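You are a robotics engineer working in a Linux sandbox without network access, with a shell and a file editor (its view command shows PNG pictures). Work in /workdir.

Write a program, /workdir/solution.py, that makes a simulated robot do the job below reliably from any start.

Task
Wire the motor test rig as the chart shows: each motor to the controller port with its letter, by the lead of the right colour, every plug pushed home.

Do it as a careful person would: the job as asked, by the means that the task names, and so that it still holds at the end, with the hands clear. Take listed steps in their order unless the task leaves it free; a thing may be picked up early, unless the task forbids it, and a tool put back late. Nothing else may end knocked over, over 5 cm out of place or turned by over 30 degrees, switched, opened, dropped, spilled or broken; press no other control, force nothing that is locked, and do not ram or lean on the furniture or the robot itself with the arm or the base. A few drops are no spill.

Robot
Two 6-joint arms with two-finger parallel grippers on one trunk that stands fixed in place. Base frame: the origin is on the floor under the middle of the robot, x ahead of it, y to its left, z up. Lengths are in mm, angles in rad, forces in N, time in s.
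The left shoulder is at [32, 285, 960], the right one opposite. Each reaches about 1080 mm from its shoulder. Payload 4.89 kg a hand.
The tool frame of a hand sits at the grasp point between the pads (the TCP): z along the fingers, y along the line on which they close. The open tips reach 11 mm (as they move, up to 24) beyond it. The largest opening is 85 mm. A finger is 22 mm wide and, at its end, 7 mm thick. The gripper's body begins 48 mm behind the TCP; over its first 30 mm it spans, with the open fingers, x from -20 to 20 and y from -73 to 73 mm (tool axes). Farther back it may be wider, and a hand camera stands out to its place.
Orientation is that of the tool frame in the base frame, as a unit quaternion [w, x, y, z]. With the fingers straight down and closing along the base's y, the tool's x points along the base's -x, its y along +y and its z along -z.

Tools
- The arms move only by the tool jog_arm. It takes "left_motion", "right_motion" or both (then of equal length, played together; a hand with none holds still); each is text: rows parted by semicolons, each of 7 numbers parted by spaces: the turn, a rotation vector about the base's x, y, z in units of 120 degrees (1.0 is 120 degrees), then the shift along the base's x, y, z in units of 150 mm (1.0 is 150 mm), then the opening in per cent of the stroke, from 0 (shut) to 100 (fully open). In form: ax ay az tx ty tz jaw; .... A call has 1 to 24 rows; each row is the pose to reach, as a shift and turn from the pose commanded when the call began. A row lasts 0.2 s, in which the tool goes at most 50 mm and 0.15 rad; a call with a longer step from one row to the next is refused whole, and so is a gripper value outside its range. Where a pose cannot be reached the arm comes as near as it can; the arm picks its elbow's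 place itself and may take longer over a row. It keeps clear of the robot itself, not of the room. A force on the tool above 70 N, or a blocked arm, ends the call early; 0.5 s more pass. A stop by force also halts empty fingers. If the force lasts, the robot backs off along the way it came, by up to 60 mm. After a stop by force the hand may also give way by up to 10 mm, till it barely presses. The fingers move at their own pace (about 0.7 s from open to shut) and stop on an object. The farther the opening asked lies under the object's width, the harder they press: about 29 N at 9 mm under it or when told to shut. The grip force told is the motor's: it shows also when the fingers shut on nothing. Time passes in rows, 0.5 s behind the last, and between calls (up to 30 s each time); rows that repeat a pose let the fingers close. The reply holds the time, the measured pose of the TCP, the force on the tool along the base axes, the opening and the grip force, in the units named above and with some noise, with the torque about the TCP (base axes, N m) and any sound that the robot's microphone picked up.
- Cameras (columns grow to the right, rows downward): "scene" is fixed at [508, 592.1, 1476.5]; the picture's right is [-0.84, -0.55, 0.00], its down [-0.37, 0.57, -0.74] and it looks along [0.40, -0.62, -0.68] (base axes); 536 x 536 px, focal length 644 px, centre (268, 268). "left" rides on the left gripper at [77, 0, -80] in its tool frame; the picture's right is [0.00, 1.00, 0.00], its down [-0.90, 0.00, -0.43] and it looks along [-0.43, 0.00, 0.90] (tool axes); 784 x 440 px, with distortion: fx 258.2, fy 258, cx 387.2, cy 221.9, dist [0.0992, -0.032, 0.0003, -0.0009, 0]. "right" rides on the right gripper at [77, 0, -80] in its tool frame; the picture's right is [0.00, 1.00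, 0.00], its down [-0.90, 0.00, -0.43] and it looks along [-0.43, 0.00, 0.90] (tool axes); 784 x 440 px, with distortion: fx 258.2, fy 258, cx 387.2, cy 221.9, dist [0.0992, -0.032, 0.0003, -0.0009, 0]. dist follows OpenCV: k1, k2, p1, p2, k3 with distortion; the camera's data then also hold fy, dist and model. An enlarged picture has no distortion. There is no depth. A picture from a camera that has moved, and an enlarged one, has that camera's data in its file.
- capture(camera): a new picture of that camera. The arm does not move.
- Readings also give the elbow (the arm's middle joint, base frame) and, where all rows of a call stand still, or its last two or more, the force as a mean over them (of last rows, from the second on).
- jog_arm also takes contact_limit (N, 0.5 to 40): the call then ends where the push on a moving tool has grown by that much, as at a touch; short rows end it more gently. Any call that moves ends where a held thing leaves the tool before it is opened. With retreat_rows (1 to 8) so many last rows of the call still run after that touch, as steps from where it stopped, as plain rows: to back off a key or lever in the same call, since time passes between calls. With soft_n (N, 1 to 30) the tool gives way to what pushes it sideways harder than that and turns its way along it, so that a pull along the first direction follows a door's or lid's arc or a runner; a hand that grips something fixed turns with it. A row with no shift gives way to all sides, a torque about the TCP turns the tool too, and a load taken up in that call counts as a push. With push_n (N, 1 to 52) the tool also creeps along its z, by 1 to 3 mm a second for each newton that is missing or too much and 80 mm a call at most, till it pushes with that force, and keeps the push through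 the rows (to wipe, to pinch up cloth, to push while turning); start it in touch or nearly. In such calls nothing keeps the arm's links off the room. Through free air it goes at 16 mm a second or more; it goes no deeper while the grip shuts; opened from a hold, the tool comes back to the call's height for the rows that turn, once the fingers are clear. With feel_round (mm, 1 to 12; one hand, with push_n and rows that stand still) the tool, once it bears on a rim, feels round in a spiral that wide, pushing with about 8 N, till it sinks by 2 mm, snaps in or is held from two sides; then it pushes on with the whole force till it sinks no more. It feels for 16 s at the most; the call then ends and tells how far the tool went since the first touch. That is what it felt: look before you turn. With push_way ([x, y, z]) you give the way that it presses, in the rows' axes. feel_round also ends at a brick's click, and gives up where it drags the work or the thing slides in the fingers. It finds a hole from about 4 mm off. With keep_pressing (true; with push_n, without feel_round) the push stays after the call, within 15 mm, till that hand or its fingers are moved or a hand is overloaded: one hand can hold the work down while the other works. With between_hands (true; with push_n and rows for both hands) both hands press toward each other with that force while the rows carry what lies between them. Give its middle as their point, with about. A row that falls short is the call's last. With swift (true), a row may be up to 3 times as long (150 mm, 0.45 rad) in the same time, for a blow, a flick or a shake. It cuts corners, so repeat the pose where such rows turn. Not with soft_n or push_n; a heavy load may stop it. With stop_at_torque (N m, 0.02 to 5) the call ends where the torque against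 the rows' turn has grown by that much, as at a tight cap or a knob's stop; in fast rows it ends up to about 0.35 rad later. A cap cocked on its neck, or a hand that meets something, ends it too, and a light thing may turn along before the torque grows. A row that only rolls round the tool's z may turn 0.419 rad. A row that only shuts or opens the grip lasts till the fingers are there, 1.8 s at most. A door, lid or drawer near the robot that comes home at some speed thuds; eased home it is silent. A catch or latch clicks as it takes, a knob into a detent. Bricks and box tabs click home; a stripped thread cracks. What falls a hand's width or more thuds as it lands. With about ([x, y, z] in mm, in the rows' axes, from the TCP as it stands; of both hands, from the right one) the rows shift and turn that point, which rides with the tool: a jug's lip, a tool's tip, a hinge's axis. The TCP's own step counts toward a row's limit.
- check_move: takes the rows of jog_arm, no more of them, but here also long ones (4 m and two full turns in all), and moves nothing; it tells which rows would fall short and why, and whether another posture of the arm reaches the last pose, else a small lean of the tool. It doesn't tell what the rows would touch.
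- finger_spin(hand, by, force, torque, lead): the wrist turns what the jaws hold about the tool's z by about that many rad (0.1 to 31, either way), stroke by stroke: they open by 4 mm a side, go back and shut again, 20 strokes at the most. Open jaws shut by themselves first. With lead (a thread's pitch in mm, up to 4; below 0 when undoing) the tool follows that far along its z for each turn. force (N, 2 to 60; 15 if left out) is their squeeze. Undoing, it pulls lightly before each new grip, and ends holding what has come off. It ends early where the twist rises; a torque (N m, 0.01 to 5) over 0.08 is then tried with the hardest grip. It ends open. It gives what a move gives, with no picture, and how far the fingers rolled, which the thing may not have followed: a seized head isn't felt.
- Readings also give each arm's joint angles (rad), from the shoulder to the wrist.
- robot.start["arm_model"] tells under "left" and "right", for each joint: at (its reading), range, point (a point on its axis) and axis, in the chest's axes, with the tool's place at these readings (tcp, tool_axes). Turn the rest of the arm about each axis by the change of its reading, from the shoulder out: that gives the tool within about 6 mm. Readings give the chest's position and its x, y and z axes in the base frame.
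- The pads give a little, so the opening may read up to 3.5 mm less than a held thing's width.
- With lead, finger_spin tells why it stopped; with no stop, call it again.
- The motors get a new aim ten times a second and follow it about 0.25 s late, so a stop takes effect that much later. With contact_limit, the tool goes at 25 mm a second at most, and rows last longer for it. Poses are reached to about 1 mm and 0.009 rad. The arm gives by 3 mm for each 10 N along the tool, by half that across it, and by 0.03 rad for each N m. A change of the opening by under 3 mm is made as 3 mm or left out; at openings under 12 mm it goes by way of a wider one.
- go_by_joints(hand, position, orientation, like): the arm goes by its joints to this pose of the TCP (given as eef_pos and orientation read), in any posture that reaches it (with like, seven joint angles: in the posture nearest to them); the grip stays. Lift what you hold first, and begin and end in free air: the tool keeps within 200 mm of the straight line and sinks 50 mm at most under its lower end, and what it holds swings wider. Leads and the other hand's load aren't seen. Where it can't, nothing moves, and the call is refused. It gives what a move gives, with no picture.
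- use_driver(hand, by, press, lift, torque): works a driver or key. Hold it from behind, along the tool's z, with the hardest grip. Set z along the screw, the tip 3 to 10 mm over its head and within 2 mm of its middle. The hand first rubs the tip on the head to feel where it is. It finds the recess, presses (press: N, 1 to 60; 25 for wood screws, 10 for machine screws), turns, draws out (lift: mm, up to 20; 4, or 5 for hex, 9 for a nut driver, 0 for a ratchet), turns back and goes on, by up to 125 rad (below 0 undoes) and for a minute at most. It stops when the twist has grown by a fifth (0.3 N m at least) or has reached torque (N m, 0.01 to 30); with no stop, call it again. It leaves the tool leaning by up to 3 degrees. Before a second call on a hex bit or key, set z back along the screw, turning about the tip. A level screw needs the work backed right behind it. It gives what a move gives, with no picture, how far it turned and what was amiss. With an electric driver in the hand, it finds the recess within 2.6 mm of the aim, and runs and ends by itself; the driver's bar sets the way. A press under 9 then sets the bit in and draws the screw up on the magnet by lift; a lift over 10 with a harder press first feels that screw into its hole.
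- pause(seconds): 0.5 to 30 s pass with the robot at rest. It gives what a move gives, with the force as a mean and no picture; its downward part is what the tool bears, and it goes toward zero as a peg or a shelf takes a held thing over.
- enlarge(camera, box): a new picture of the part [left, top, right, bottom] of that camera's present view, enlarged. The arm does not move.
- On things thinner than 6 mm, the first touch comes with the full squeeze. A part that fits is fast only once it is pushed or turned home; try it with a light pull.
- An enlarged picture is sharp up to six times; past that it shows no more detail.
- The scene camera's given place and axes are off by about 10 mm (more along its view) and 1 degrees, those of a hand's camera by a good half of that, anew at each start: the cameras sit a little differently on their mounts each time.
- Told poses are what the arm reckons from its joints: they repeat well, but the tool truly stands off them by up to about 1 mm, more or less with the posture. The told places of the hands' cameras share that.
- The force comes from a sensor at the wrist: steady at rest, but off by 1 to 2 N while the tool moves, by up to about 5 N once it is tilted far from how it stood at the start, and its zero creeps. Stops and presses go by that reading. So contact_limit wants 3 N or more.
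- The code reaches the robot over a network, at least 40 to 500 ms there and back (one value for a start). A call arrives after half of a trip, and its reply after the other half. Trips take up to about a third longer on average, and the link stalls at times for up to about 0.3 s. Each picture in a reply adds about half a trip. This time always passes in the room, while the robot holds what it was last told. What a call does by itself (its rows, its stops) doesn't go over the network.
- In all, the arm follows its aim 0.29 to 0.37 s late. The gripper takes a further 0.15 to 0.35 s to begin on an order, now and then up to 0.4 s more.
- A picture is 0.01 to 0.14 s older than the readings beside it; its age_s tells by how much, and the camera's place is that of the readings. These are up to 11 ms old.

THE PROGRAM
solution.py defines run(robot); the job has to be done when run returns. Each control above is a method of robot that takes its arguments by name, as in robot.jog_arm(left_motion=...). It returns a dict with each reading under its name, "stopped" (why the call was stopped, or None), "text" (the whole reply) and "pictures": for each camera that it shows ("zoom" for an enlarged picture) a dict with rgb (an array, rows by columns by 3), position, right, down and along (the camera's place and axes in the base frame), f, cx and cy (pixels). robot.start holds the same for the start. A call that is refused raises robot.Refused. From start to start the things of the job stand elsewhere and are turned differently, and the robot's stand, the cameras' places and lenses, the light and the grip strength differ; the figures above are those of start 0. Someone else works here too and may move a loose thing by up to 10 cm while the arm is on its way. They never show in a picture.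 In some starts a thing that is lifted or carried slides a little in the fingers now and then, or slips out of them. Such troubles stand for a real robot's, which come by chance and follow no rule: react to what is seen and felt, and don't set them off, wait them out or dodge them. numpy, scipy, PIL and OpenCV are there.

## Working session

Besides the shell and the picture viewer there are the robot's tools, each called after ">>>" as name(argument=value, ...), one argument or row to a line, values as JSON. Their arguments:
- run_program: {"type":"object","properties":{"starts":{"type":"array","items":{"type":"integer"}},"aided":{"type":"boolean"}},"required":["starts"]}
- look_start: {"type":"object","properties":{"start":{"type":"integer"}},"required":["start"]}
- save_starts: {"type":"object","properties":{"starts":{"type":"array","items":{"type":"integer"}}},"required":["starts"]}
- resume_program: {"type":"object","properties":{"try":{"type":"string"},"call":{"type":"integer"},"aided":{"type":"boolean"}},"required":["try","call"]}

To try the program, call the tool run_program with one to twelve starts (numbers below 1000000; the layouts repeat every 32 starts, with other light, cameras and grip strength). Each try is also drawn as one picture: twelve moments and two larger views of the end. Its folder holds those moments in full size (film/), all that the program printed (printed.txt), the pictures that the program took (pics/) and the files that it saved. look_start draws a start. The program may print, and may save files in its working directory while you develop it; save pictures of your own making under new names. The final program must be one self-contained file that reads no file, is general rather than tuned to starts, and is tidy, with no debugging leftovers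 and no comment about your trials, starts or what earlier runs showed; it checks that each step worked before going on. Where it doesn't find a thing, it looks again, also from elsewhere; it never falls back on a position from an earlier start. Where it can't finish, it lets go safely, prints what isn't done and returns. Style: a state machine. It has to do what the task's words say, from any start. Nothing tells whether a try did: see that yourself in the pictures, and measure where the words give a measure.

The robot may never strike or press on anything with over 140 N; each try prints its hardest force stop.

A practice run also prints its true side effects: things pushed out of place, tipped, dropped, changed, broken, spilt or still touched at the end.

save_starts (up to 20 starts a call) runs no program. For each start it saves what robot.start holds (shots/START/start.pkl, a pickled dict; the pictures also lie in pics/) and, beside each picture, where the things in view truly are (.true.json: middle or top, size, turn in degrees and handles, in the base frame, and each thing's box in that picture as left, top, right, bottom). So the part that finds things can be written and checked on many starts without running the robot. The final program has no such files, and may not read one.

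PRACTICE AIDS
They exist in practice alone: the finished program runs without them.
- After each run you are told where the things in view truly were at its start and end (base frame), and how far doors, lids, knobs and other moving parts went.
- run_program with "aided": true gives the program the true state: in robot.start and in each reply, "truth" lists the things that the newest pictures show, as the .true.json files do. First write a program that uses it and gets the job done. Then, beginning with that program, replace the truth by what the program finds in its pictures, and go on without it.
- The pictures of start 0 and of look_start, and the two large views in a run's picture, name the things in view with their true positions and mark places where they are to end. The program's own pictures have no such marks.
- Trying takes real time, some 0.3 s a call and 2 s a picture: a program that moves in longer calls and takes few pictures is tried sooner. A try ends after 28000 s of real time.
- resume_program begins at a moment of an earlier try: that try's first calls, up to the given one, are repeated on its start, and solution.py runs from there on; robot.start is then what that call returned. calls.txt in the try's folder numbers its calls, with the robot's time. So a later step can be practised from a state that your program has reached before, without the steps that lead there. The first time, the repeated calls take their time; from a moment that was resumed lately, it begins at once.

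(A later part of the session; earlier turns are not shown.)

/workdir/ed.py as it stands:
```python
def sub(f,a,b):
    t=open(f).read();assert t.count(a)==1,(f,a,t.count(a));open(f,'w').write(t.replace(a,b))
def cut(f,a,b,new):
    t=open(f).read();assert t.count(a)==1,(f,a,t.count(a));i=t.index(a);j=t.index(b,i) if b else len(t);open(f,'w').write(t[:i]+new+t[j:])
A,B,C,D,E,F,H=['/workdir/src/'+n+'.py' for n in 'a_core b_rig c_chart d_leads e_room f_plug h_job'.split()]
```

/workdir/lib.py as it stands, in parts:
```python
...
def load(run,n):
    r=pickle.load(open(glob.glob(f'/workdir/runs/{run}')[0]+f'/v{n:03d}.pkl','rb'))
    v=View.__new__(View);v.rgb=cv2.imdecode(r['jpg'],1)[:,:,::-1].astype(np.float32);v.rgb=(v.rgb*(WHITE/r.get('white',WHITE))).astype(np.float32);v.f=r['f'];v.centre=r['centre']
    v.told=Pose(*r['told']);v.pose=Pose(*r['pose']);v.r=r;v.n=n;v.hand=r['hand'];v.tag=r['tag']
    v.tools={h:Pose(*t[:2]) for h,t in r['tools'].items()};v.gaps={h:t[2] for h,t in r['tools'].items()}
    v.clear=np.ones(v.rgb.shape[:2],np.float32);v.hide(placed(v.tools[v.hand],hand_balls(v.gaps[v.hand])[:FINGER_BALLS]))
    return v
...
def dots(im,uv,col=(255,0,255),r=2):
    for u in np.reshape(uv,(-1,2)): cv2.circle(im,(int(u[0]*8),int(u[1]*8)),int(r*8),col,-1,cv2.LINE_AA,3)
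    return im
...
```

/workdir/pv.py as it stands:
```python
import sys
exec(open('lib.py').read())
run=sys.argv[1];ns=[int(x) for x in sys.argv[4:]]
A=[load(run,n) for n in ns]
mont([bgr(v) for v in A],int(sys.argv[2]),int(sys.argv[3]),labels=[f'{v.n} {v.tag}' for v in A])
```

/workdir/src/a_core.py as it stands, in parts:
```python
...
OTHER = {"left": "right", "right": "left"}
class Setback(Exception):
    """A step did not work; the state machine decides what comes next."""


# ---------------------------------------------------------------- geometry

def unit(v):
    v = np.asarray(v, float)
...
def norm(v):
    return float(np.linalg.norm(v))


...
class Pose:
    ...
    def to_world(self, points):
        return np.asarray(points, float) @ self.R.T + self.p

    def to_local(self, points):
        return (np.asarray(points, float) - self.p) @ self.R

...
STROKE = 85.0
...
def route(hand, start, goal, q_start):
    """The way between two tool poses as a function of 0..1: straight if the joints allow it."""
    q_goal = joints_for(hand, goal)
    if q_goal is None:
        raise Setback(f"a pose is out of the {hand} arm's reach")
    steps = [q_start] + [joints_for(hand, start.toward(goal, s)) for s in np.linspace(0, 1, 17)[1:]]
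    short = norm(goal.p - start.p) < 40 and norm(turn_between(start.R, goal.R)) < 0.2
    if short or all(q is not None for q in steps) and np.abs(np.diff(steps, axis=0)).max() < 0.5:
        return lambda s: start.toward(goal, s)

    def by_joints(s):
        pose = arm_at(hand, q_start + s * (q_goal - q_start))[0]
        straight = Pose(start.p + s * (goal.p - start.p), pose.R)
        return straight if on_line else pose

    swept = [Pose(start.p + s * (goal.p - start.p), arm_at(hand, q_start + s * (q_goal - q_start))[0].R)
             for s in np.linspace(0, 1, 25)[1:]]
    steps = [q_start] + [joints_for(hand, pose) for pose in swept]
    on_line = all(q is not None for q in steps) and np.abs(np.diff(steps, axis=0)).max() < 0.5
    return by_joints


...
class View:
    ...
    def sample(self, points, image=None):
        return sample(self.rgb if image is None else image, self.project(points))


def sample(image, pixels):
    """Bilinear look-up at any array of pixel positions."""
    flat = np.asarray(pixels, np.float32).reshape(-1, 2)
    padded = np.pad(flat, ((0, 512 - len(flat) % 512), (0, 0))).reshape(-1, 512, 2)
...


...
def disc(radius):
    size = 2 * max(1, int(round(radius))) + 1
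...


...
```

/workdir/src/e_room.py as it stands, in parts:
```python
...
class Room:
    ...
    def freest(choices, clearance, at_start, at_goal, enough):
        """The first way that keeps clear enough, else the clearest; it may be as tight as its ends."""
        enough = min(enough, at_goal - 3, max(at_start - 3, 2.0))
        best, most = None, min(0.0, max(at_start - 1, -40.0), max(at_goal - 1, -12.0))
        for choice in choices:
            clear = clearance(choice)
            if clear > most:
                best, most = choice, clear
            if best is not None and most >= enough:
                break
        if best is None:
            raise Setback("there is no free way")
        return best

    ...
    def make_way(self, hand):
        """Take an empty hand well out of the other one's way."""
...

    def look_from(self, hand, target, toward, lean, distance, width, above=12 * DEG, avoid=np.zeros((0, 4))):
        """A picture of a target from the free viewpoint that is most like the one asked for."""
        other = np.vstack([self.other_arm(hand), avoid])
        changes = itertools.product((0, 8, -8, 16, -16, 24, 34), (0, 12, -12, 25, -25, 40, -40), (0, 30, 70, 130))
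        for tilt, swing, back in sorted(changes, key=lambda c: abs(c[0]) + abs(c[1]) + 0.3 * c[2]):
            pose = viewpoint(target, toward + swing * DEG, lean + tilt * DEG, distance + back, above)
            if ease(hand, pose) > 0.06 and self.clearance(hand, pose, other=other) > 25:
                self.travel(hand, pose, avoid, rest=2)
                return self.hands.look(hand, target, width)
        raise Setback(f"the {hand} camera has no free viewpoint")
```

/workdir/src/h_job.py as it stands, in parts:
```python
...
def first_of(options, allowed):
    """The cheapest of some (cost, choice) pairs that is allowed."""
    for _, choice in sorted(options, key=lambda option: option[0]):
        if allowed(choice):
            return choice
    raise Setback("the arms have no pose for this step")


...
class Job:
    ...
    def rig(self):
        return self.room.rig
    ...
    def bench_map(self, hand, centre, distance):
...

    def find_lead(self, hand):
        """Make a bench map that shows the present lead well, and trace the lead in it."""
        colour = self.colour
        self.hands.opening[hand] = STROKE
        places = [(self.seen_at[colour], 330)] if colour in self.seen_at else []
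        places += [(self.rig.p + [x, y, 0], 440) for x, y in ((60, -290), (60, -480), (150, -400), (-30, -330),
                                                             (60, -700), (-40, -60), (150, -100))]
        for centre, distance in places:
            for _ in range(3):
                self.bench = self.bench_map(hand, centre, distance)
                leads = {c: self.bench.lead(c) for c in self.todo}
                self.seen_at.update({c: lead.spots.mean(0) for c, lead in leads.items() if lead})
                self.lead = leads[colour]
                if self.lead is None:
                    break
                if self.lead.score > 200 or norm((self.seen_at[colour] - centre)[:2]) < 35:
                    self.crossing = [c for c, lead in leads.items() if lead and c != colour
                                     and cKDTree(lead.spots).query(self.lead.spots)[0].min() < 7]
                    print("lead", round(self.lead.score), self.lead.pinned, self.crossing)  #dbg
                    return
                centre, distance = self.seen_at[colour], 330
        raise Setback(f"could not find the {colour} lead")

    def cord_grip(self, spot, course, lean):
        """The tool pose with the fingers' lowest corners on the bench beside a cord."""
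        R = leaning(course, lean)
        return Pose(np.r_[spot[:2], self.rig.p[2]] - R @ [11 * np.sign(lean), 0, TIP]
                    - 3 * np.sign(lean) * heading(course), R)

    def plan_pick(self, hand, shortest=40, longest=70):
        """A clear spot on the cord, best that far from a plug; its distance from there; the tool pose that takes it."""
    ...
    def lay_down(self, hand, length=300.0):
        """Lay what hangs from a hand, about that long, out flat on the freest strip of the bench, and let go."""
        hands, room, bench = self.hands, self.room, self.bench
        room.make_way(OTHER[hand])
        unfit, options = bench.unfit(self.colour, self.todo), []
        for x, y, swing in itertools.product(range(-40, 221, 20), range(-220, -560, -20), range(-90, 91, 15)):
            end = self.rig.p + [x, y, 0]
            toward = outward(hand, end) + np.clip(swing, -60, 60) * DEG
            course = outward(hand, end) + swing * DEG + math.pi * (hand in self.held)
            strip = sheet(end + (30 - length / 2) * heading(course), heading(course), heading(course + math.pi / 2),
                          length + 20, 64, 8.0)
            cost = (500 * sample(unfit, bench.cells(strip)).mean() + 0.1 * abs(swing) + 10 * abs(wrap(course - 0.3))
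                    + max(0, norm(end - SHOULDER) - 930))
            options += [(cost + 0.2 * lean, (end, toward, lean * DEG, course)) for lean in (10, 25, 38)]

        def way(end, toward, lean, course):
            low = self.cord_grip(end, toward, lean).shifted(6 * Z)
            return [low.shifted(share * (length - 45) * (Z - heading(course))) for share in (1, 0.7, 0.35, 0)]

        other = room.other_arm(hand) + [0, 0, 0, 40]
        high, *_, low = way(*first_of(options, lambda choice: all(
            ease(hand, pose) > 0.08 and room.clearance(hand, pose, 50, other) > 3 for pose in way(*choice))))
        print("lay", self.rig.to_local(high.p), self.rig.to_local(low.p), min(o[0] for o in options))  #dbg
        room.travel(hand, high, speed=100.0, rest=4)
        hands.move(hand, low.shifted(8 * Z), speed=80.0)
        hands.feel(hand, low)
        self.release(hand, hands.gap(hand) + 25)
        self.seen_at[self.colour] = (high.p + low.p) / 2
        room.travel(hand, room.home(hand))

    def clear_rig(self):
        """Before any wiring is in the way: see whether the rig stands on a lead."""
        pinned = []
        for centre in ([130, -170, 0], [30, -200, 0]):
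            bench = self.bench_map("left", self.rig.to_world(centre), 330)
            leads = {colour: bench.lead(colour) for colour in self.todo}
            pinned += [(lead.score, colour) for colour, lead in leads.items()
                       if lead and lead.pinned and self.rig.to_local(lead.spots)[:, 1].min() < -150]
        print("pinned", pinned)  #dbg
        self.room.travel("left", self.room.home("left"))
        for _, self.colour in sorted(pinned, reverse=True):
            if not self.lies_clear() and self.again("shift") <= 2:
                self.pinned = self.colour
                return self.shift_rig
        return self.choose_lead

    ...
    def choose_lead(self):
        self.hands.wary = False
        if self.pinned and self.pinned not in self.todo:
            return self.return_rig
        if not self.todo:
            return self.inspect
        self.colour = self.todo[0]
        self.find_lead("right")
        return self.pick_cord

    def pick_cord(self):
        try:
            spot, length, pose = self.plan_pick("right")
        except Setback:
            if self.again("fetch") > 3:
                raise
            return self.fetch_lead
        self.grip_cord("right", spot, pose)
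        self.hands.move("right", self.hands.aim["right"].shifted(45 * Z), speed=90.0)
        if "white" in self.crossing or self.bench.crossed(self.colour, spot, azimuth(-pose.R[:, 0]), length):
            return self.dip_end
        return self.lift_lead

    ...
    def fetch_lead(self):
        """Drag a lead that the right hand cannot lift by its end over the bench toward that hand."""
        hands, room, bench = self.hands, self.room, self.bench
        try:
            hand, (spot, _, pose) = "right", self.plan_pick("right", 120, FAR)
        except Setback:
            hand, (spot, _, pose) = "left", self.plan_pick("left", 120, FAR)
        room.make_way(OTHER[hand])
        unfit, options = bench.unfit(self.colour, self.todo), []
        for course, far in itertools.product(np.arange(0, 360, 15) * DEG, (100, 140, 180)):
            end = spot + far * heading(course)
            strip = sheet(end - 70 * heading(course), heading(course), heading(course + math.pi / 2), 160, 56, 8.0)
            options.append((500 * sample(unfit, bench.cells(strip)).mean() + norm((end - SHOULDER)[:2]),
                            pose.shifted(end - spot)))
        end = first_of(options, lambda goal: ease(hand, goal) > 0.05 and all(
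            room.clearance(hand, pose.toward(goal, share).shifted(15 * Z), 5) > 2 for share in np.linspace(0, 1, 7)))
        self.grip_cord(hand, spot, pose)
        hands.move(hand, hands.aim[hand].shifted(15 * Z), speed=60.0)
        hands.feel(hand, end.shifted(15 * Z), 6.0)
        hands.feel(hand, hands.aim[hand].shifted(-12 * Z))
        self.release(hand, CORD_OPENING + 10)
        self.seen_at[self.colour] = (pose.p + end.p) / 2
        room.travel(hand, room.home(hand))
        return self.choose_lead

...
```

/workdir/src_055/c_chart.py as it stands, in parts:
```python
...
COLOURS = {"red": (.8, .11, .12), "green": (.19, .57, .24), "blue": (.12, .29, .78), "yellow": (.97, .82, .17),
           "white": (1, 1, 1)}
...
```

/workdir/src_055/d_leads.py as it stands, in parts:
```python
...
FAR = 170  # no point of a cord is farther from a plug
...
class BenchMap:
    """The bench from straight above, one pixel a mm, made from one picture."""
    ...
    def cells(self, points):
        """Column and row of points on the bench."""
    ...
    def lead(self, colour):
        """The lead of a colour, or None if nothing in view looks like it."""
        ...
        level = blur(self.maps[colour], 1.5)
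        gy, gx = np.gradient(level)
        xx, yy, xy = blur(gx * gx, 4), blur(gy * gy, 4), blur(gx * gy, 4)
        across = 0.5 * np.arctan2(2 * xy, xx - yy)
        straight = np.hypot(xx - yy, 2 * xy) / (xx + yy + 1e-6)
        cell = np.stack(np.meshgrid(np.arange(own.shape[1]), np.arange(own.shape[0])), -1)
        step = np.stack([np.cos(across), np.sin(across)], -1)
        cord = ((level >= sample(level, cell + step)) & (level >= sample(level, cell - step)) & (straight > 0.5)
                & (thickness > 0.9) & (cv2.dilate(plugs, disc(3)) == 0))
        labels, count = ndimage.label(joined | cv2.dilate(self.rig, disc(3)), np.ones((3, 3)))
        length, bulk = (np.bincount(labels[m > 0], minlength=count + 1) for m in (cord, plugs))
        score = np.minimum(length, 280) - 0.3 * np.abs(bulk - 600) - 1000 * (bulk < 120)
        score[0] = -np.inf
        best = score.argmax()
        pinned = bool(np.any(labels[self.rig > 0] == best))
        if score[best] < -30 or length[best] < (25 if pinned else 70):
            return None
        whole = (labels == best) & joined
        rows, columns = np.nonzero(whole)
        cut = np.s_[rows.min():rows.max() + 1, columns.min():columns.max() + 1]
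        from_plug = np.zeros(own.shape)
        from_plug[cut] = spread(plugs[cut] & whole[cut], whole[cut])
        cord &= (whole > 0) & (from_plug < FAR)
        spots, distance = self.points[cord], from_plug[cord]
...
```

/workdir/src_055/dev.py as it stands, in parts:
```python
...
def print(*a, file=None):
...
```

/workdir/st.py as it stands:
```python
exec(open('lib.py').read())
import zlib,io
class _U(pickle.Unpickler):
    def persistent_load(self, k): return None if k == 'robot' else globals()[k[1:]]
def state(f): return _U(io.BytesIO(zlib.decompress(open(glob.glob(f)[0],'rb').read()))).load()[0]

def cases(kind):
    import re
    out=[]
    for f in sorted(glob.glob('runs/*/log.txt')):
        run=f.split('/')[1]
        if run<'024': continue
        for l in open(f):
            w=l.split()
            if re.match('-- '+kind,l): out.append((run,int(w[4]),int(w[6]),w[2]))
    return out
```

```bash
cd /workdir; awk '/^-- plug_motor yellow/{on=1} on' runs/056_start69/log.txt | cut -c1-150 | head -50; grep -n "^#2[0-9][0-9] " runs/056_start69/moves.txt | awk -F'[#]' '{split($2,a," "); if(a[1]>=225&&a[1]<=275) print}' | cut -c1-190 | sed 's/rt[0-9]* //' | head -60
```

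```text
-- plug_motor yellow call 152 pic 39 t 351.1
rig [ 2.58 -0.01  0.  ] 0.026442869201223088 [4 8]
slide 2.227106033437662
pushed 12 {} [ 0.36 -0.64  7.1 ] [-1.6  1.   9.2] []
pushed 22 {} [ 0.3  -0.32  7.14] [-4.4  1.5 21.9] []
pushed 3 {} [0.24 0.25 7.37] [0.9 1.6 4.4] []
pushed 10 {'feel_round': 5} [-4.55 -1.9   4.78] [-2.6  0.8  8.5] ['the left tool went since the first touch: [-4.9, -1.2, -2.5]']
pushed 12 {} [-4.48 -2.    4.37] [-3.4  0.6 11.9] []
pushed 22 {} [-4.34 -2.04  4.01] [-5.6  0.7 21.6] []
pushed 30 {} [-4.18 -1.69  0.23] [-6.1  0.9 23.4] ['heard: snap']
pushed 1 {} [-4.11 -1.41  0.66] [-1.6  0.8  1.8] []
-- take_second yellow call 171 pic 41 t 409.0
plug fit 1.56793084168773 (array([0.82, 0.83]), array([ 0.07,  0.09,  0.  , -0.13]))
plug p=[0.48 0.44 2.22] tilt=5.9 nose=[-0.04 -0.09 -0.99] wide_az=-11.5
close fit [0.82 0.83 0.78] [-0.08  0.04  0.09] [0.24 0.01 0.35]
gap 9.9
-- plug_port yellow call 183 pic 44 t 434.2
rig [-2.66  0.01  0.  ] -0.6482156063367007 [0 1 2 3 4 5 7]
slide 1.207947998609872
pushed 12 {} [ 0.27 -0.44  6.42] [ 1.1 -0.7  9.4] []
pushed 22 {} [-0.18 -0.73  6.23] [-0.5 -0.3 19.7] []
pushed 3 {} [-0.2  -0.54  6.99] [ 1.7 -0.4  4.8] []
pushed 10 {'feel_round': 5} [-1.   -1.14  3.62] [0.5 0.7 3.5] ['the left tool went since the first touch: [-1.2, -0.5, -3.1]', 'stopped in row 3 (left
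pushed 12 {} [-1.31 -0.82  2.97] [ 7.2 -2.   4.2] []
pushed 22 {} [-1.69 -1.11 -0.47] [-1.1 -1.  17.6] ['heard: snap']
pushed 1 {} [-2.32 -0.98  0.21] [ 2.9 -1.5  2.5] []
-- choose_lead yellow call 202 pic 46 t 486.3
lead -24 True []
-- pick_cord red call 204 pic 47 t 490.8
-- fetch_lead red call 204 pic 47 t 490.8
touch 1.3783520950559023 lean 10.000000000000012 [153.83 -96.85   2.  ]
-- choose_lead red call 219 pic 48 t 525.9
lead 16 True []
-- pick_cord red call 223 pic 50 t 534.2
-- fetch_lead red call 223 pic 50 t 534.2
touch 1.1783520950558568 lean 10.000000000000012 [ 150.26 -113.55    2.  ]
-- choose_lead red call 238 pic 51 t 567.6
lead 17 True []
-- pick_cord red call 242 pic 53 t 576.2
-- fetch_lead red call 242 pic 53 t 576.2
touch 1.0783520950559478 lean 10.000000000000012 [ 143.15 -139.22    2.  ]
-- choose_lead red call 257 pic 54 t 614.5
lead 258 False ['blue']
-- pick_cord red call 261 pic 56 t 622.9
touch 1.4284257957814361 lean 0.0 [  57.9  -286.63    2.  ]
-- lift_lead red call 268 pic 57 t 637.6
-- unhook red call 269 pic 57 t 641.3
-- take_first red call 273 pic 59 t 649.2
plug fit 1.4713647282905347 (array([0.78, 0.73]), array([-0.11,  0.4 ,  0.3 , -0.25]))
plug p=[  6.31 -39.   -28.71] tilt=13.3 nose=[-0.16 -0.17 -0.97] wide_az=-124.1
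179:#225 543.7 go<move<travel<grip_cord left 12 [945.8 106.1 888.6] [946.2 107.3 889. ] F [1.5 0.3 0.6] gap 14.7   
180:#226 545.8 go<move<travel<grip_cord left 5 [956.4 100.1 819.6] [956.5 101.7 820.2] F [ 0.8 -0.1  1. ] gap 14.7   
181:#228 548.1 go<move<grip_cord<fetch_lead left 3 [955.4  98.4 785.6] [955.9  99.9 786.3] F [1.  0.3 1. ] gap 14.7   
182:#229 550.0 feel<grip_cord<fetch_lead<steps left 4 [955.4  98.4 766.6] [955.9  99.9 775.8] F [ 1.8 -0.2  2.2] gap 14.7 {'contact_limit': 4.0} stopped in row 4 (left hand): the forc
183:#230 551.3 go<move<grip_cord<fetch_lead left 1 [955.9  99.9 776.5] [955.9  99.9 775.8] F [1.7 0.3 1.5] gap 14.7   
184:#231 553.5 jaws<grip_cord<fetch_lead<steps left 3 [955.9  99.9 776.5] [955.9 100.1 776.6] F [2.3 0.1 1.3] gap 1.9   
185:#232 555.1 go<move<fetch_lead<steps left 2 [955.9  99.9 791.5] [954.9 100.5 789.9] F [-1.3  1.9 -1.8] gap 1.9   
186:#233 558.0 feel<fetch_lead<steps<run left 24 [866.4 -55.7 789.6] [937.   70.  790.1] F [0.7 1.6 0.6] gap 1.9 {'contact_limit': 6.0} stopped in row 7 (left hand): the force on the 
187:#234 559.7 feel<fetch_lead<steps<run left 3 [937.   70.  778.1] [938.   68.6 780.2] F [ 2.1 -0.3  3.8] gap 1.9 {'contact_limit': 4.0}  
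188:#235 561.8 jaws<release<fetch_lead<steps left 3 [938.   68.6 780.2] [938.3  69.8 779.7] F [1.  0.5 1.5] gap 25.0   
189:#236 563.9 go<move<release<fetch_lead left 5 [928.2  74.5 849.3] [928.5  75.7 847.6] F [1.1 0.3 0. ] gap 25.0   
190:#237 567.6 go<move<travel<fetch_lead left 13 [ 621.   400.  1039.4] [ 620.9  400.7 1037.3] F [ 1.2 -0.5  0.1] gap 25.0   ['heard: pop']
191:#239 573.0 go<move<travel<look_from right 18 [873.2  10.9 989.7] [872.4  11.1 989. ] F [ 0.8 -0.1  1.1] gap 85.1   
192:#241 576.2 go<move<travel<look_from right 6 [857.1  76.7 969.4] [856.2  76.9 968.9] F [ 1.2 -1.5  1.6] gap 85.1   
193:#243 581.8 go<move<travel<make_way right 17 [ 561.  -540.  1099.4] [ 560.1 -540.2 1099.1] F [0.8 0.1 1.1] gap 85.1   
194:#244 585.3 go<move<travel<grip_cord left 12 [935.3  82.2 888.6] [935.   83.  886.9] F [0.9 1.3 0.9] gap 14.7   
195:#245 587.4 go<move<travel<grip_cord left 5 [945.5  75.6 819.6] [945.7  76.2 818.2] F [1.5 0.3 0.6] gap 14.7   
196:#247 589.9 go<move<grip_cord<fetch_lead left 3 [943.   71.8 785.6] [943.5  72.5 784.8] F [1.5 1.  0.9] gap 14.7   
197:#248 591.7 feel<grip_cord<fetch_lead<steps left 4 [943.   71.8 766.6] [943.3  72.6 775.7] F [1.4 1.  1.7] gap 14.7 {'contact_limit': 4.0} stopped in row 4 (left hand): the force o
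198:#249 593.0 go<move<grip_cord<fetch_lead left 1 [943.3  72.6 776.4] [943.3  72.6 775.7] F [1.4 1.1 0.5] gap 14.7   
199:#250 595.0 jaws<grip_cord<fetch_lead<steps left 3 [943.3  72.6 776.4] [943.3  72.6 776.1] F [1.5 1.1 0.5] gap 2.6   
200:#251 596.6 go<move<fetch_lead<steps left 2 [943.3  72.6 791.4] [943.3  72.6 791.1] F [ 1.1  0.9 -0.1] gap 2.6   
201:#252 604.8 feel<fetch_lead<steps<run left 24 [855.5 -80.3 789.6] [855.5 -80.3 789.3] F [1.7 0.2 0.1] gap 2.6 {'contact_limit': 6.0}  
202:#253 606.4 feel<fetch_lead<steps<run left 3 [855.5 -80.3 777.6] [855.3 -80.3 777.9] F [1.3 0.1 1.1] gap 2.6 {'contact_limit': 4.0}  
203:#254 608.5 jaws<release<fetch_lead<steps left 3 [855.5 -80.3 777.6] [855.2 -80.2 777.8] F [1.5 0.1 1. ] gap 25.6   
204:#255 610.6 go<move<release<fetch_lead left 5 [845.3 -73.7 846.6] [845.3 -74.3 846.9] F [1.7 0.4 0.8] gap 25.6   
205:#256 614.5 go<move<travel<fetch_lead left 14 [ 621.   400.  1039.4] [ 621.  400. 1039.] F [ 2.1 -0.1 -0.2] gap 25.6   
206:#258 619.9 go<move<travel<look_from right 18 [862.1 -13.2 989.7] [861.3 -13.  989.1] F [ 0.9 -0.4  0.7] gap 85.1   
207:#260 622.9 go<move<travel<look_from right 4 [817.8 -37.5 992.9] [817.5 -37.3 992.3] F [0.9 0.  0.4] gap 85.1   
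208:#262 627.8 go<move<travel<grip_cord right 14 [836.6 -55.8 818.1] [835.8 -55.5 817.6] F [0.8 0.2 0.7] gap 14.4   
209:#264 630.2 go<move<grip_cord<pick_cord right 3 [835.5 -56.4 784.1] [835.4 -55.8 783.4] F [1.1 0.2 0.1] gap 14.4   
210:#265 632.0 feel<grip_cord<pick_cord<steps right 4 [835.5 -56.4 765.1] [835.3 -55.8 774.5] F [ 0.3 -0.3  1.7] gap 14.4 {'contact_limit': 4.0} stopped in row 4 (right hand): the for
211:#266 633.3 go<move<grip_cord<pick_cord right 1 [835.3 -55.8 775.2] [835.3 -55.8 774.5] F [0.3 0.  0.9] gap 14.4   
212:#267 635.7 jaws<grip_cord<pick_cord<steps right 3 [835.3 -55.8 775.2] [835.2 -55.8 775. ] F [ 0.5 -0.2  0.9] gap 3.2   
213:#268 637.6 go<move<pick_cord<steps right 4 [835.3 -55.8 820.2] [834.9 -55.8 819.9] F [0.3 0.3 0.3] gap 3.2   
214:#269 641.3 go<move<travel<lift_lead right 13 [ 836.   -80.  1099.4] [ 835.9  -80.2 1098.9] F [1.1 0.1 0.2] gap 3.2   
215:#270 645.0 go<move<travel<look_from left 13 [ 687.2  -11.1 1058.4] [ 687.2  -11.3 1058. ] F [2.3 0.4 0.5] gap 60.5   
216:#272 649.2 go<move<travel<look_from left 12 [ 794.1  116.2 1058.4] [ 794.3  115.8 1057.4] F [0.9 1.2 0.7] gap 60.5   
217:#274 652.2 go<move<take_hanging<take_first right 5 [ 836.   -80.  1106.4] [ 835.7  -80.3 1105.8] F [ 0.6  0.1 -0.5] gap 2.9   
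218:#275 654.3 go<move<take_hanging<take_first right 5 [ 836.   -80.  1113.4] [ 835.8  -80.5 1113.2] F [ 0.6  0.3 -0.3] gap 2.9   
```

```bash
cd /workdir && head -24 runs/056_start69/log.txt | cut -c1-150; grep -h "^pinned" runs/056*/log.txt | cut -c1-100; grep -h -B3 -A1 "SETBACK" runs/056_start77/log.txt | head -8 | cut -c1-150; python3 pv.py 056_start69 2 900 10 11 12 13
```

```text
-- find_rig None call 0 pic 1 t 0.0
-- measure_rig None call 2 pic 2 t 2.2
-- study_chart None call 18 pic 9 t 38.9
-- clear_rig None call 20 pic 10 t 42.8
pinned []
-- choose_lead None call 25 pic 12 t 55.1
lead 247 False []
-- pick_cord green call 27 pic 13 t 58.3
touch 1.0954891065730408 lean 19.999999999999993 [ 157.17 -215.86    2.  ]
-- lift_lead green call 34 pic 14 t 72.7
-- unhook green call 35 pic 14 t 76.8
-- take_first green call 39 pic 16 t 84.8
plug fit 1.500844067271218 (array([0.74, 0.82]), array([-0.05,  0.38,  0.28, -0.26]))
plug p=[ 2.24 -1.16  1.47] tilt=9.5 nose=[-0.08 -0.14 -0.99] wide_az=-99.0
close fit [0.74 0.8  0.81] [ 0.1   0.3  -0.04] [ 0.33 -0.68 -0.29]
gap 14.7
-- let_hang green call 51 pic 19 t 109.2
-- pinch_second green call 55 pic 19 t 119.8
plug fit 1.428744858865328 (array([0.66, 0.72]), array([ 0.88, -2.06,  1.01,  2.08]))
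plug p=[ -2.24 -13.37  -5.73] tilt=5.7 nose=[ 0.09  0.05 -1.  ] wide_az=-0.3
close fit [0.61 0.67 0.58] [-0.55 -0.23  1.45] [ 0.35  1.4  -0.17]
gap 14.7
-- plug_motor green call 68 pic 22 t 151.1
rig [ 2.01 -1.21  0.  ] 0.5974669406145382 [9]
pinned []
pinned []
pinned [(np.float64(262.3), 'red')]
pinned []
pinned []
pinned []
pinned []
pinned []
pinned []
pinned [(np.float64(277.9), 'red')]
pinned []
pinned []
pinned [(np.float64(192.2), 'red'), (np.float64(184.2), 'red')]
pinned []
pinned []
pushed 22 {} [ 0.28  0.24 -0.68] [-2.3  0.5 18. ] ['heard: snap']
pushed 1 {} [ 0.3   0.23 -0.64] [1.4 1.5 1.3] []
-- choose_lead red call 282 pic 65 t 582.6
SETBACK white ['choose_lead', 'find_lead', 'bench_map', 'look_from'] Setback('the right camera has no free viewpoint')
-- recover white call 283 pic 65 t 582.6
-- choose_lead white call 288 pic 65 t 590.4
SETBACK white ['choose_lead', 'find_lead', 'bench_map', 'look_from'] Setback('the right camera has no free viewpoint')
-- recover white call 289 pic 65 t 590.4
```

View /workdir/v/a.jpg

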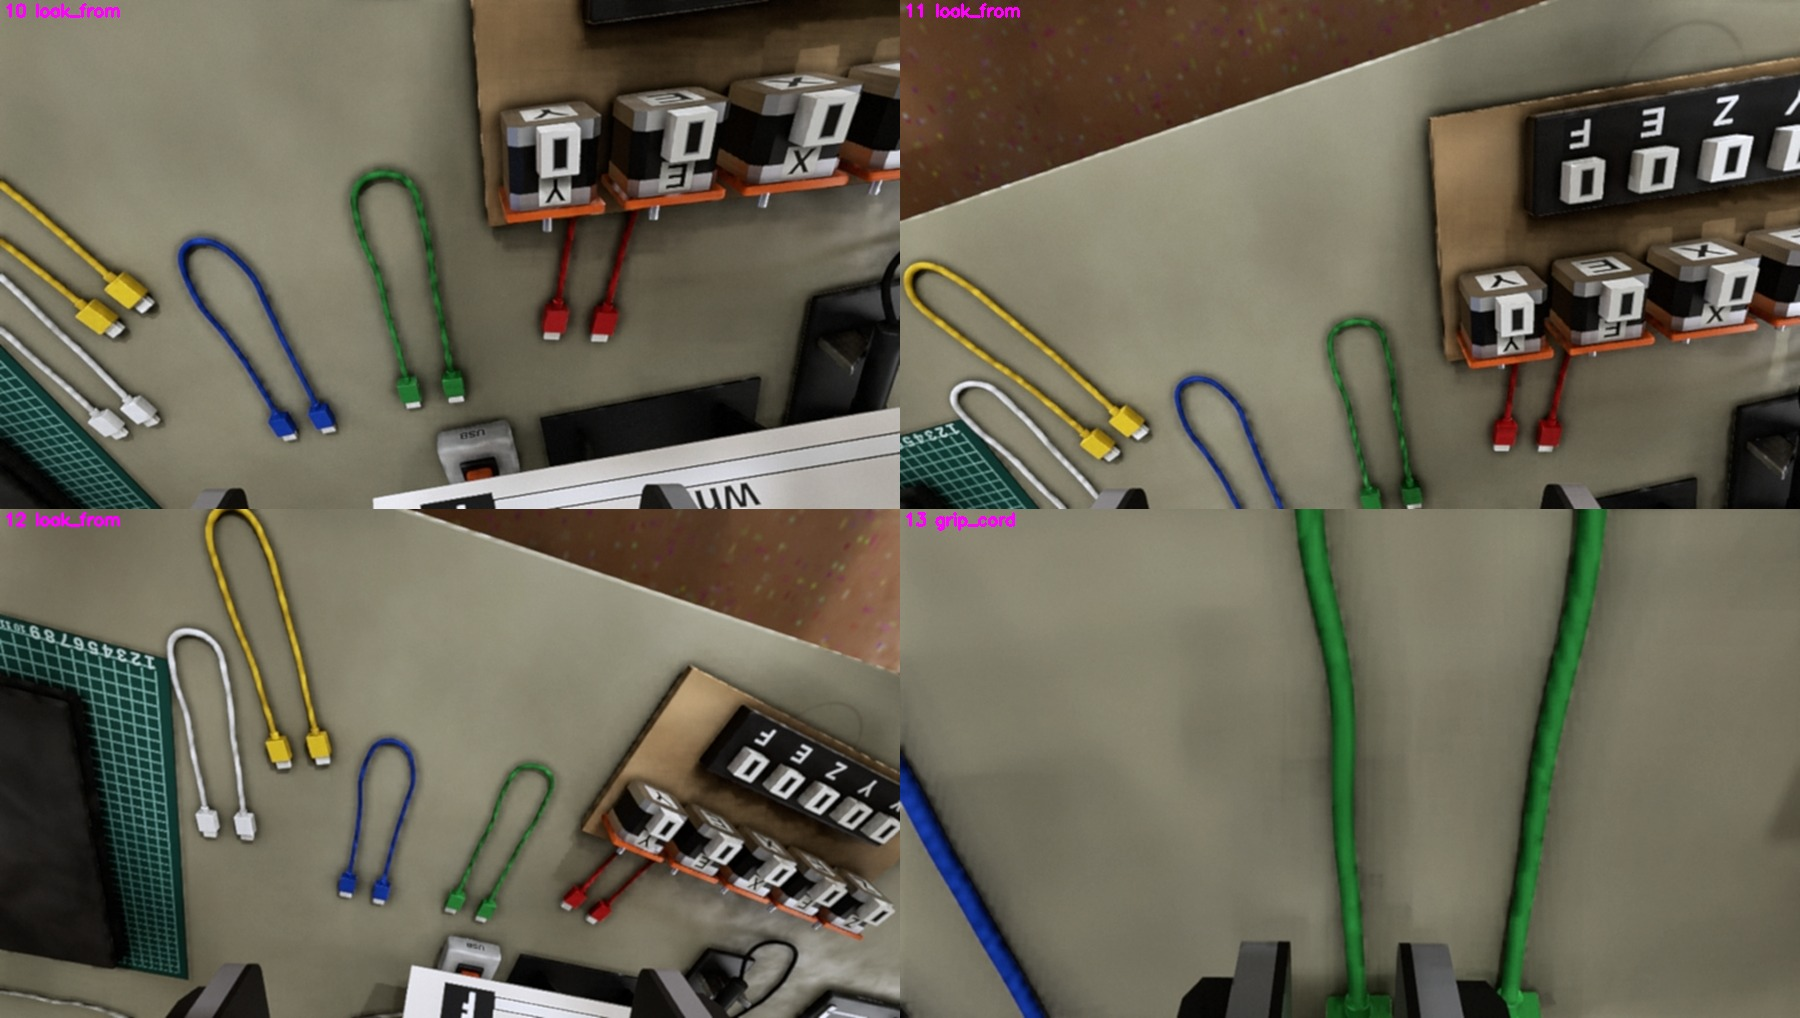

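```bash
cd /workdir && for f in runs/05[3-6]*/log.txt; do awk '/^lead /{s=$2; p=$3} /^-- pick_cord/{print $3, s, p}' $f; done | sort -k1,1 -k2n | awk '{a[$1]=a[$1]" "$2($3=="True"?"P":"")} END{for(k in a) print k, substr(a[k],1,150)}'
cat > k45.py <<'E'
exec(open('st.py').read())
import re
for f in sorted(glob.glob('runs/05[3-6]_start*/state_*_clear_rig.bin')):
    run=f.split('/')[1]; call=int(f.split('_')[-3])
    l=[x for x in open(f'runs/{run}/log.txt') if x.startswith('-- clear_rig') and f'call {call} ' in x][0]
    n=int(l.split()[6]); j=state(f); out=[]
    for k,c in enumerate(([130,-170,0],[30,-200,0])):
        try: v=load(run,n+k)
        except Exception: continue
        b=BenchMap(v,j.rig.to_world(c),j.rig,j.room.chart)
        for col in COLOURS:
            L=b.lead(col)
            if L and L.pinned:
                loc=j.rig.to_local(L.spots); out.append(f'{k}:{col} {L.score:.0f} n{len(loc)} x{loc[:,0].min():.0f}..{loc[:,0].max():.0f} y{loc[:,1].min():.0f}..{loc[:,1].max():.0f}')
    if out: print(run,call,'L',int(run[9:])%32,' | '.join(out))
E
python3 k45.py
```

```text
red  -24P 16P 17P 183 186P 191P 195 201 215 222 229 237 239 242 242P 245 246 249 252 253 254 255 255 256 256 258 258 258 258 260 261 262 262 262 265 265 2
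yellow  157 161 167 168 176 177 178 179 180 181 181 182 185 188 189 191 192 192 192 193 194 196 196 197 200 201 202 202 203 203 203 203 204 204 204 205 205 2
white  143 162 163 165 167 168 172 173 174 175 176 178 179 179 180 181 184 184 185 185 186 186 187 188 189 189 191 192 194 198 198 198 198 200 200 203 204 2
green  118 118 136P 148 167 168 175 211 221 228 236 242 243 247 249 250 250 252 252 252 254 255 257 258 259 259 264 264 265 265 267 267 268 268 268 269 270 
blue  112P 190 197P 232 238 245 248 249 250 250 255 255 256 256 258 258 258 260 260 260 261 262 262 262 262 263 264 265 265 265 265 266 267 268 270 270 270
053_start39 20 L 7 1:red 270 n290 x-86..49 y-223..-137
053_start60 20 L 28 0:red 193 n202 x35..153 y-206..-148 | 1:red 191 n209 x34..155 y-208..-148
054_start32 20 L 0 0:red 55 n63 x86..142 y-171..-134 | 1:red 93 n112 x26..134 y-171..-148
054_start33 20 L 1 1:red 241 n241 x-23..119 y-199..-148
054_start40 20 L 8 0:red 66 n71 x126..161 y-151..-114 | 1:red 99 n129 x46..159 y-150..-115
054_start46 20 L 14 1:red 210 n219 x-12..98 y-226..-148
054_start61 20 L 29 0:white 25 n46 x165..224 y78..100
054_start61 74 L 29 1:white 34 n25 x144..149 y-10..50
055_start39 20 L 7 1:red 274 n293 x-86..49 y-224..-136
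055_start39 69 L 7 1:white -8 n25 x143..164 y50..91
056_start69 20 L 5 0:red 49 n91 x134..178 y-99..-57 | 1:red 8 n68 x146..178 y-101..-62
056_start71 20 L 7 1:red 262 n289 x-87..48 y-223..-137
056_start79 20 L 15 0:red 156 n191 x133..217 y-133..-70 | 1:red 133 n171 x143..217 y-133..-74
056_start85 22 L 21 1:red 278 n316 x-19..120 y-228..-149
056_start92 20 L 28 0:red 192 n206 x34..152 y-206..-148 | 1:red 184 n204 x33..153 y-207..-148
```

```bash
cd /workdir && cat > k46.py <<'E'
exec(open('st.py').read())
import re
res=[]
for f in sorted(glob.glob('runs/05[46]_start*/state_*_choose_lead.bin')):
    run=f.split('/')[1]; call=int(f.split('_')[-3])
    if run=='056_start69': continue
    l=[x for x in open(f'runs/{run}/log.txt') if x.startswith('-- choose_lead') and f'call {call} ' in x][0]
    n=int(l.split()[6]); j=state(f)
    if 'white' not in j.todo: continue
    try: v=load(run,n)
    except Exception: continue
    if v.hand!='right': continue
    b=BenchMap(v,v.r['target'],j.rig,j.room.chart)
    L=b.lead('white')
    if L: res.append((round(L.score),run,n,j.rig.to_local(L.spots.mean(0)).round()[:2],len(L.spots)))
res.sort(key=lambda r:r[0])
for r in res[:26]: print(*r)
print(len(res))
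E
python3 k46.py
```

```text
11 054_start38 29 [  59. -469.] 73
30 054_start48 49 [  78. -506.] 88
30 056_start74 47 [-109. -247.] 154
38 056_start80 31 [  85. -541.] 86
40 056_start77 48 [184.  92.] 31
41 054_start46 84 [-122. -507.] 75
48 056_start71 30 [  41. -545.] 76
53 054_start32 27 [ -74. -506.] 92
54 056_start66 48 [  81. -427.] 93
57 056_start79 29 [ 119. -453.] 102
57 056_start93 13 [ -31. -490.] 104
63 056_start80 48 [  86. -507.] 74
63 056_start93 30 [ -39. -489.] 119
65 054_start38 12 [  41. -466.] 115
68 056_start92 30 [  43. -531.] 106
70 054_start61 76 [ -36. -752.] 120
75 054_start38 46 [  43. -467.] 116
76 054_start62 12 [ 225. -493.] 341
79 054_start50 49 [ 128. -477.] 169
81 054_start57 12 [  -6. -469.] 126
84 056_start83 47 [  77. -463.] 116
93 056_start79 12 [ -55. -164.] 125
98 056_start83 12 [  62. -462.] 139
99 054_start48 24 [  60. -512.] 131
100 054_start32 44 [ -99. -540.] 138
106 054_start48 36 [  57. -511.] 135
80
```

```bash
cd /workdir && cat > k47.py <<'E'
exec(open('st.py').read())
ims=[]
for run,n in (('056_start79',12),('056_start74',47),('054_start62',12)):
    j=state(f'runs/{run}/state_*_take_first.bin'); v=load(run,n)
    b=BenchMap(v,v.r['target'],j.rig,j.room.chart); L=b.lead('white')
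    im=np.ascontiguousarray(np.clip(v.sample(b.points),0,255).astype(np.uint8)[:,:,::-1]); im[~b.seen]//=3
    if L: dots(im,b.cells(L.spots),r=1)
    ims.append(im)
cv2.imwrite('v/a.jpg',cv2.resize(np.hstack(ims),None,fx=.8,fy=.8,interpolation=cv2.INTER_AREA))
E
python3 k47.py
```

```text
(no output)
```

View /workdir/v/a.jpg

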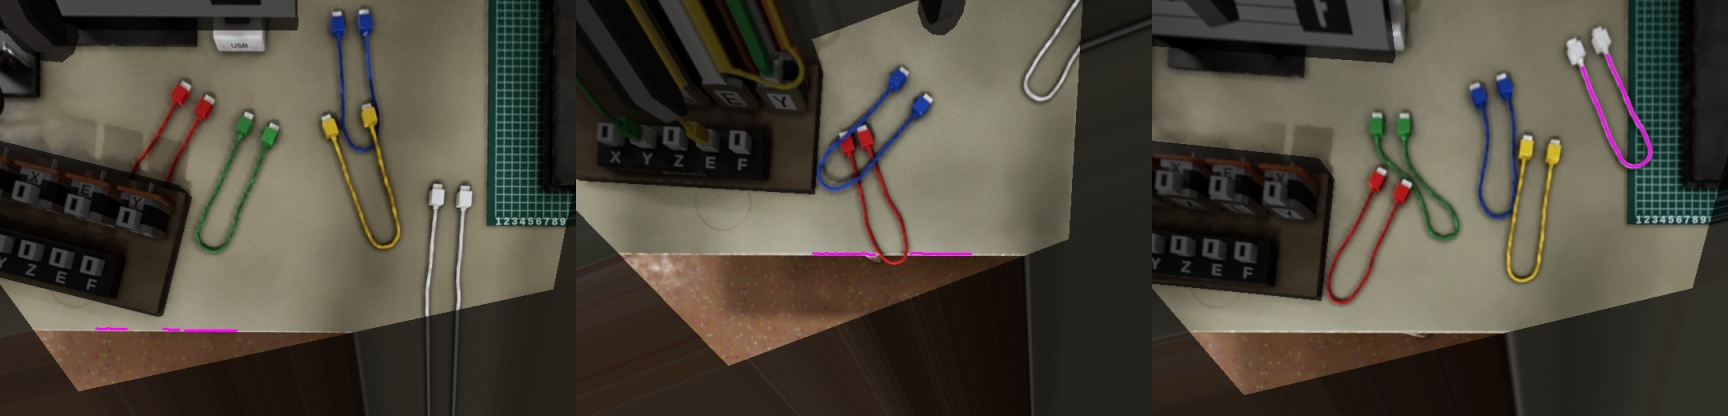

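```bash
cd /workdir && cat > e11.py <<'E'
from ed import *
sub(A,'''    """A step did not work; the state machine decides what comes next."""
''','''    """A step did not work; the state machine decides what comes next."""


class NoWay(Setback):
    """The arms have no pose or no free way for a step, and have not moved."""
''')
sub(A,'''raise Setback(f"a pose is out of the {hand} arm's reach")''','''raise NoWay(f"a pose is out of the {hand} arm's reach")''')
sub(E,'raise Setback("there is no free way")','raise NoWay("there is no free way")')
sub(E,'raise Setback(f"the {hand} camera has no free viewpoint")','raise NoWay(f"the {hand} camera has no free viewpoint")')
sub(H,'raise Setback("the arms have no pose for this step")','raise NoWay("the arms have no pose for this step")')
sub(D,'''                & (thickness > 0.9) & (cv2.dilate(plugs, disc(3)) == 0))
''','''                & (thickness > 0.9) & (cv2.dilate(plugs, disc(3)) == 0))
        white = colour == "white"  # as are the bench's edge and much else in the room
        cord &= self.points[..., 0] > (self.edge + 7) * white
''')
sub(D,"(25 if pinned else 70)","(25 if pinned and not white else 70)")
cut(H,'''        pinned = []
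        for centre in ([130''','''        print("pinned"''','''        pinned = []
        for centre in ([130, -170, 0], [30, -200, 0]):
            bench = self.bench_map("left", self.rig.to_world(centre), 330)
            leads = {colour: bench.lead(colour) for colour in self.todo}
            pinned += [(lead.score, colour) for colour, lead in leads.items() if lead and lead.pinned]
''')
cut(H,"    def find_lead(self, hand):","    def cord_grip(",'''    def trace_lead(self, centre, distance):
        """Make bench maps from a place on, till one shows the present lead well. Returns the lead's score there."""
        for _ in range(3):
            self.bench = self.bench_map("right", centre, distance)
            leads = {c: lead for c in self.todo if (lead := self.bench.lead(c))}
            self.seen_at.update({c: lead.spots.mean(0) for c, lead in leads.items()})
            self.lead = leads.pop(self.colour, None)
            if self.lead is None:
                break
            if self.lead.score > 200 or norm((self.seen_at[self.colour] - centre)[:2]) < 35:
                self.crossing = [c for c, lead in leads.items() if cKDTree(lead.spots).query(self.lead.spots)[0].min() < 7]
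                print("lead", round(self.lead.score), self.lead.pinned, self.crossing)  #dbg
                return self.lead.score
            centre, distance = self.seen_at[self.colour], 330
        return -np.inf

    def find_lead(self):
        """Look for the present lead from place to place; only after that will a poor trace of it do."""
        self.hands.opening["right"] = STROKE
        for least in (100, -np.inf):
            places = [(self.seen_at[self.colour], 330)] if self.colour in self.seen_at else []
            places += [(self.rig.p + [x, y, 0], 440) for x, y in ((60, -290), (60, -480), (150, -400), (-30, -330),
                                                                 (60, -700), (-40, -60), (150, -100))]
            for centre, distance in places:
                with contextlib.suppress(NoWay):
                    if self.trace_lead(centre, distance) > least:
                        return self.pick_cord
        raise Setback(f"could not find the {self.colour} lead")

''')
sub(H,'''        self.find_lead("right")
        return self.pick_cord
''','''        return self.find_lead
''')
sub(H,'''            spot, length, pose = self.plan_pick("right")
        except Setback:''','''            spot, length, pose = self.plan_pick("right")
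        except NoWay:''')
sub(H,'''self.plan_pick("right", 120, FAR)
        except Setback:''','''self.plan_pick("right", 120, FAR)
        except NoWay:''')
sub(H,'''        room.make_way(OTHER[hand])
        unfit, options = bench.unfit(self.colour, self.todo), []
        for course, far in''','''        room.make_way(OTHER[hand])
        hands.wary = bool(self.filled)
        unfit, options = bench.unfit(self.colour, self.todo), []
        for course, far in''')
E
python3 e11.py; python3 --version; python3 k45.py | grep white; python3 k46.py | head -8
```

```text
Python 3.13.15
11 054_start38 29 [  59. -469.] 73
30 054_start48 49 [  78. -506.] 88
38 056_start80 31 [  85. -541.] 86
41 054_start46 84 [-122. -507.] 75
48 056_start71 30 [  41. -545.] 76
53 054_start32 27 [ -74. -506.] 92
54 056_start66 48 [  81. -427.] 93
57 056_start79 29 [ 119. -453.] 102
```

```bash
cd /workdir && grep -H "^caught\|^hooked\|^swing\|^lay\|^look over" runs/056*/log.txt | grep -v start69 | sed 's/runs.056_start//; s/.log.txt//; s/np.int64//g' | cut -c1-110 | grep -v "look over \[0 1 2 3 4 5 6 7 8 9\] set()"; grep -h "^plug fit" runs/056*/log.txt | awk '{printf "%.1f\n",$3}' | sort -n | uniq -c | tr '\n' ' '; grep -h "^close fit" runs/056*/log.txt | tr -d '[]' | awk '{printf "%.1f\n",$5}' | sort -n | uniq -c | tr '\n' ' '; grep -h "^gap" runs/056*/log.txt | awk '{printf "%.0f\n",$2}' | sort -n | uniq -c | tr '\n' ' '; echo; grep -h -o "heard: [a-z, ]*" runs/056*/moves.txt | sort | uniq -c; grep -h "heard: \(thud\|knock\|pop\|clat\)" runs/056*/moves.txt | cut -c1-140 | head
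```

```text
66:swing (-30, array([0, 0, 0]))
66:look over [0 1 2 3 5 6 7 8 9] set() [ 0.69 -0.07  0.  ]
66:look over [1 2 3 5 6 7 9] set() [ 0.95 -0.65  0.  ]
66:look over [0 1 3 5 7 8 9] set() [0.69 0.03 0.  ]
71:look over [0 1 3 4 5 6 7 8 9] {(4), (5), (6)} [-6.26  5.38 -0.46]
71:swing (-15, array([-50,   0,   0]))
71:look over [0 1 2 3 4 5 6 7 8] set() [-7.65  6.02 -0.46]
71:look over [0 1 2 3 5 7 8 9] set() [-5.14  4.77 -0.46]
71:look over [0 1 2 3 4 5 7 9] set() [-6.96  6.22 -0.46]
74:swing (30, array([0, 0, 0]))
74:look over [1 3 5 6 7 8 9] set() [ 0.28 -1.3   0.  ]
74:look over [0 1 5 8 9] set() [ 1.59 -1.13  0.  ]
74:look over [0 1 2 3 5 7 8 9] set() [1.86 0.34 0.  ]
77:look over [1 2 3 5 6 8 9] {(6)} [-0.19  0.08  0.  ]
77:look over [1 2 3 5 6 7 8 9] {(6)} [ 0.03 -0.08  0.  ]
77:look over [0 1 2 4 5 7 8 9] {(4), (6)} [-0.42 -0.19  0.  ]
79:look over [0 1 2 3 5 7 8] set() [4.94 0.98 0.  ]
79:look over [0 1 2 4 5 7 8] set() [6.26 0.36 0.  ]
79:look over [0 1 2 3 4 5 7 9] set() [2.93 2.04 0.  ]
80:swing (15, array([  0, -50,   0]))
80:swing (-15, array([-50,   0,   0]))
80:look over [0 1 2 4 5 6 8 9] set() [-0.14 -0.75  0.  ]
80:look over [0 1 3 4 5 6] set() [ 0.59 -1.21  0.  ]
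80:look over [0 1 3 4 5 7 8 9] set() [ 0.25 -0.63  0.  ]
83:look over [1 3 4 5 6 7 8 9] set() [-1.04 -0.55  0.  ]
83:look over [1 2 4 5 6 7 8 9] set() [ 0.53 -1.27  0.  ]
83:look over [0 1 2 3 5 6 7 9] set() [0.5  0.01 0.  ]
85:swing (-15, array([-50,   0,   0]))
85:look over [0 1 5 6 7 8 9] {(5), (6)} [ 5.24  3.7  -0.54]
85:swing (45, array([0, 0, 0]))
85:look over [1 2 3 5 6 7 8 9] set() [ 5.33  5.43 -0.54]
85:look over [0 1 2 3 4 5 8 9] set() [ 8.7   6.31 -0.54]
85:look over [0 2 3 5 7 8 9] set() [ 7.23  8.15 -0.54]
91:swing (30, array([0, 0, 0]))
91:look over [1 2 4 5 6 7 8 9] set() [-2.34  0.73  0.  ]
91:look over [0 1 3 5 8 9] set() [ 1.04 -0.12  0.  ]
91:look over [0 1 3 4 5 7 9] set() [-2.1   0.34  0.  ]
92:look over [0 1 2 3 4 5 6 8 9] {(2), (4), (5), (6)} [-5.34  4.94 -1.39]
92:look over [0 1 2 5 9] set() [-5.9   5.07 -1.39]
92:look over [0 1 2 3 4 5] set() [-3.07  3.29 -1.39]
92:look over [0 1 2 3 5 7 8 9] set() [-5.78  5.8  -1.39]
93:swing (15, array([0, 0, 0]))
93:look over [0 1 2 3 5 6 7 8 9] set() [0.12 0.17 0.  ]
93:look over [0 1 2 3 5 7 9] set() [0.73 0.29 0.  ]
      3 0.0       2 1.0       3 1.2       8 1.3      30 1.4     110 1.5      36 1.6       1 0.5      11 0.6      38 0.7     113 0.8       9 0.9      56 10     116 15 
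      1 heard: pop
    112 heard: snap
      1 heard: thud, thud
#237 567.6 rt1066 go<move<travel<fetch_lead left 13 [ 621.   400.  1039.4] [ 620.9  400.7 1037.3] F [ 1.2 -0.5  0.1] gap 25.0   ['heard: pop
#391 910.9 rt1717 go<move<travel<withdraw left 14 [ 350.5  400.  1039.4] [ 350.   399.7 1038.8] F [ 1.8 -0.2 -0.1] gap 29.4   ['heard: thud,
```

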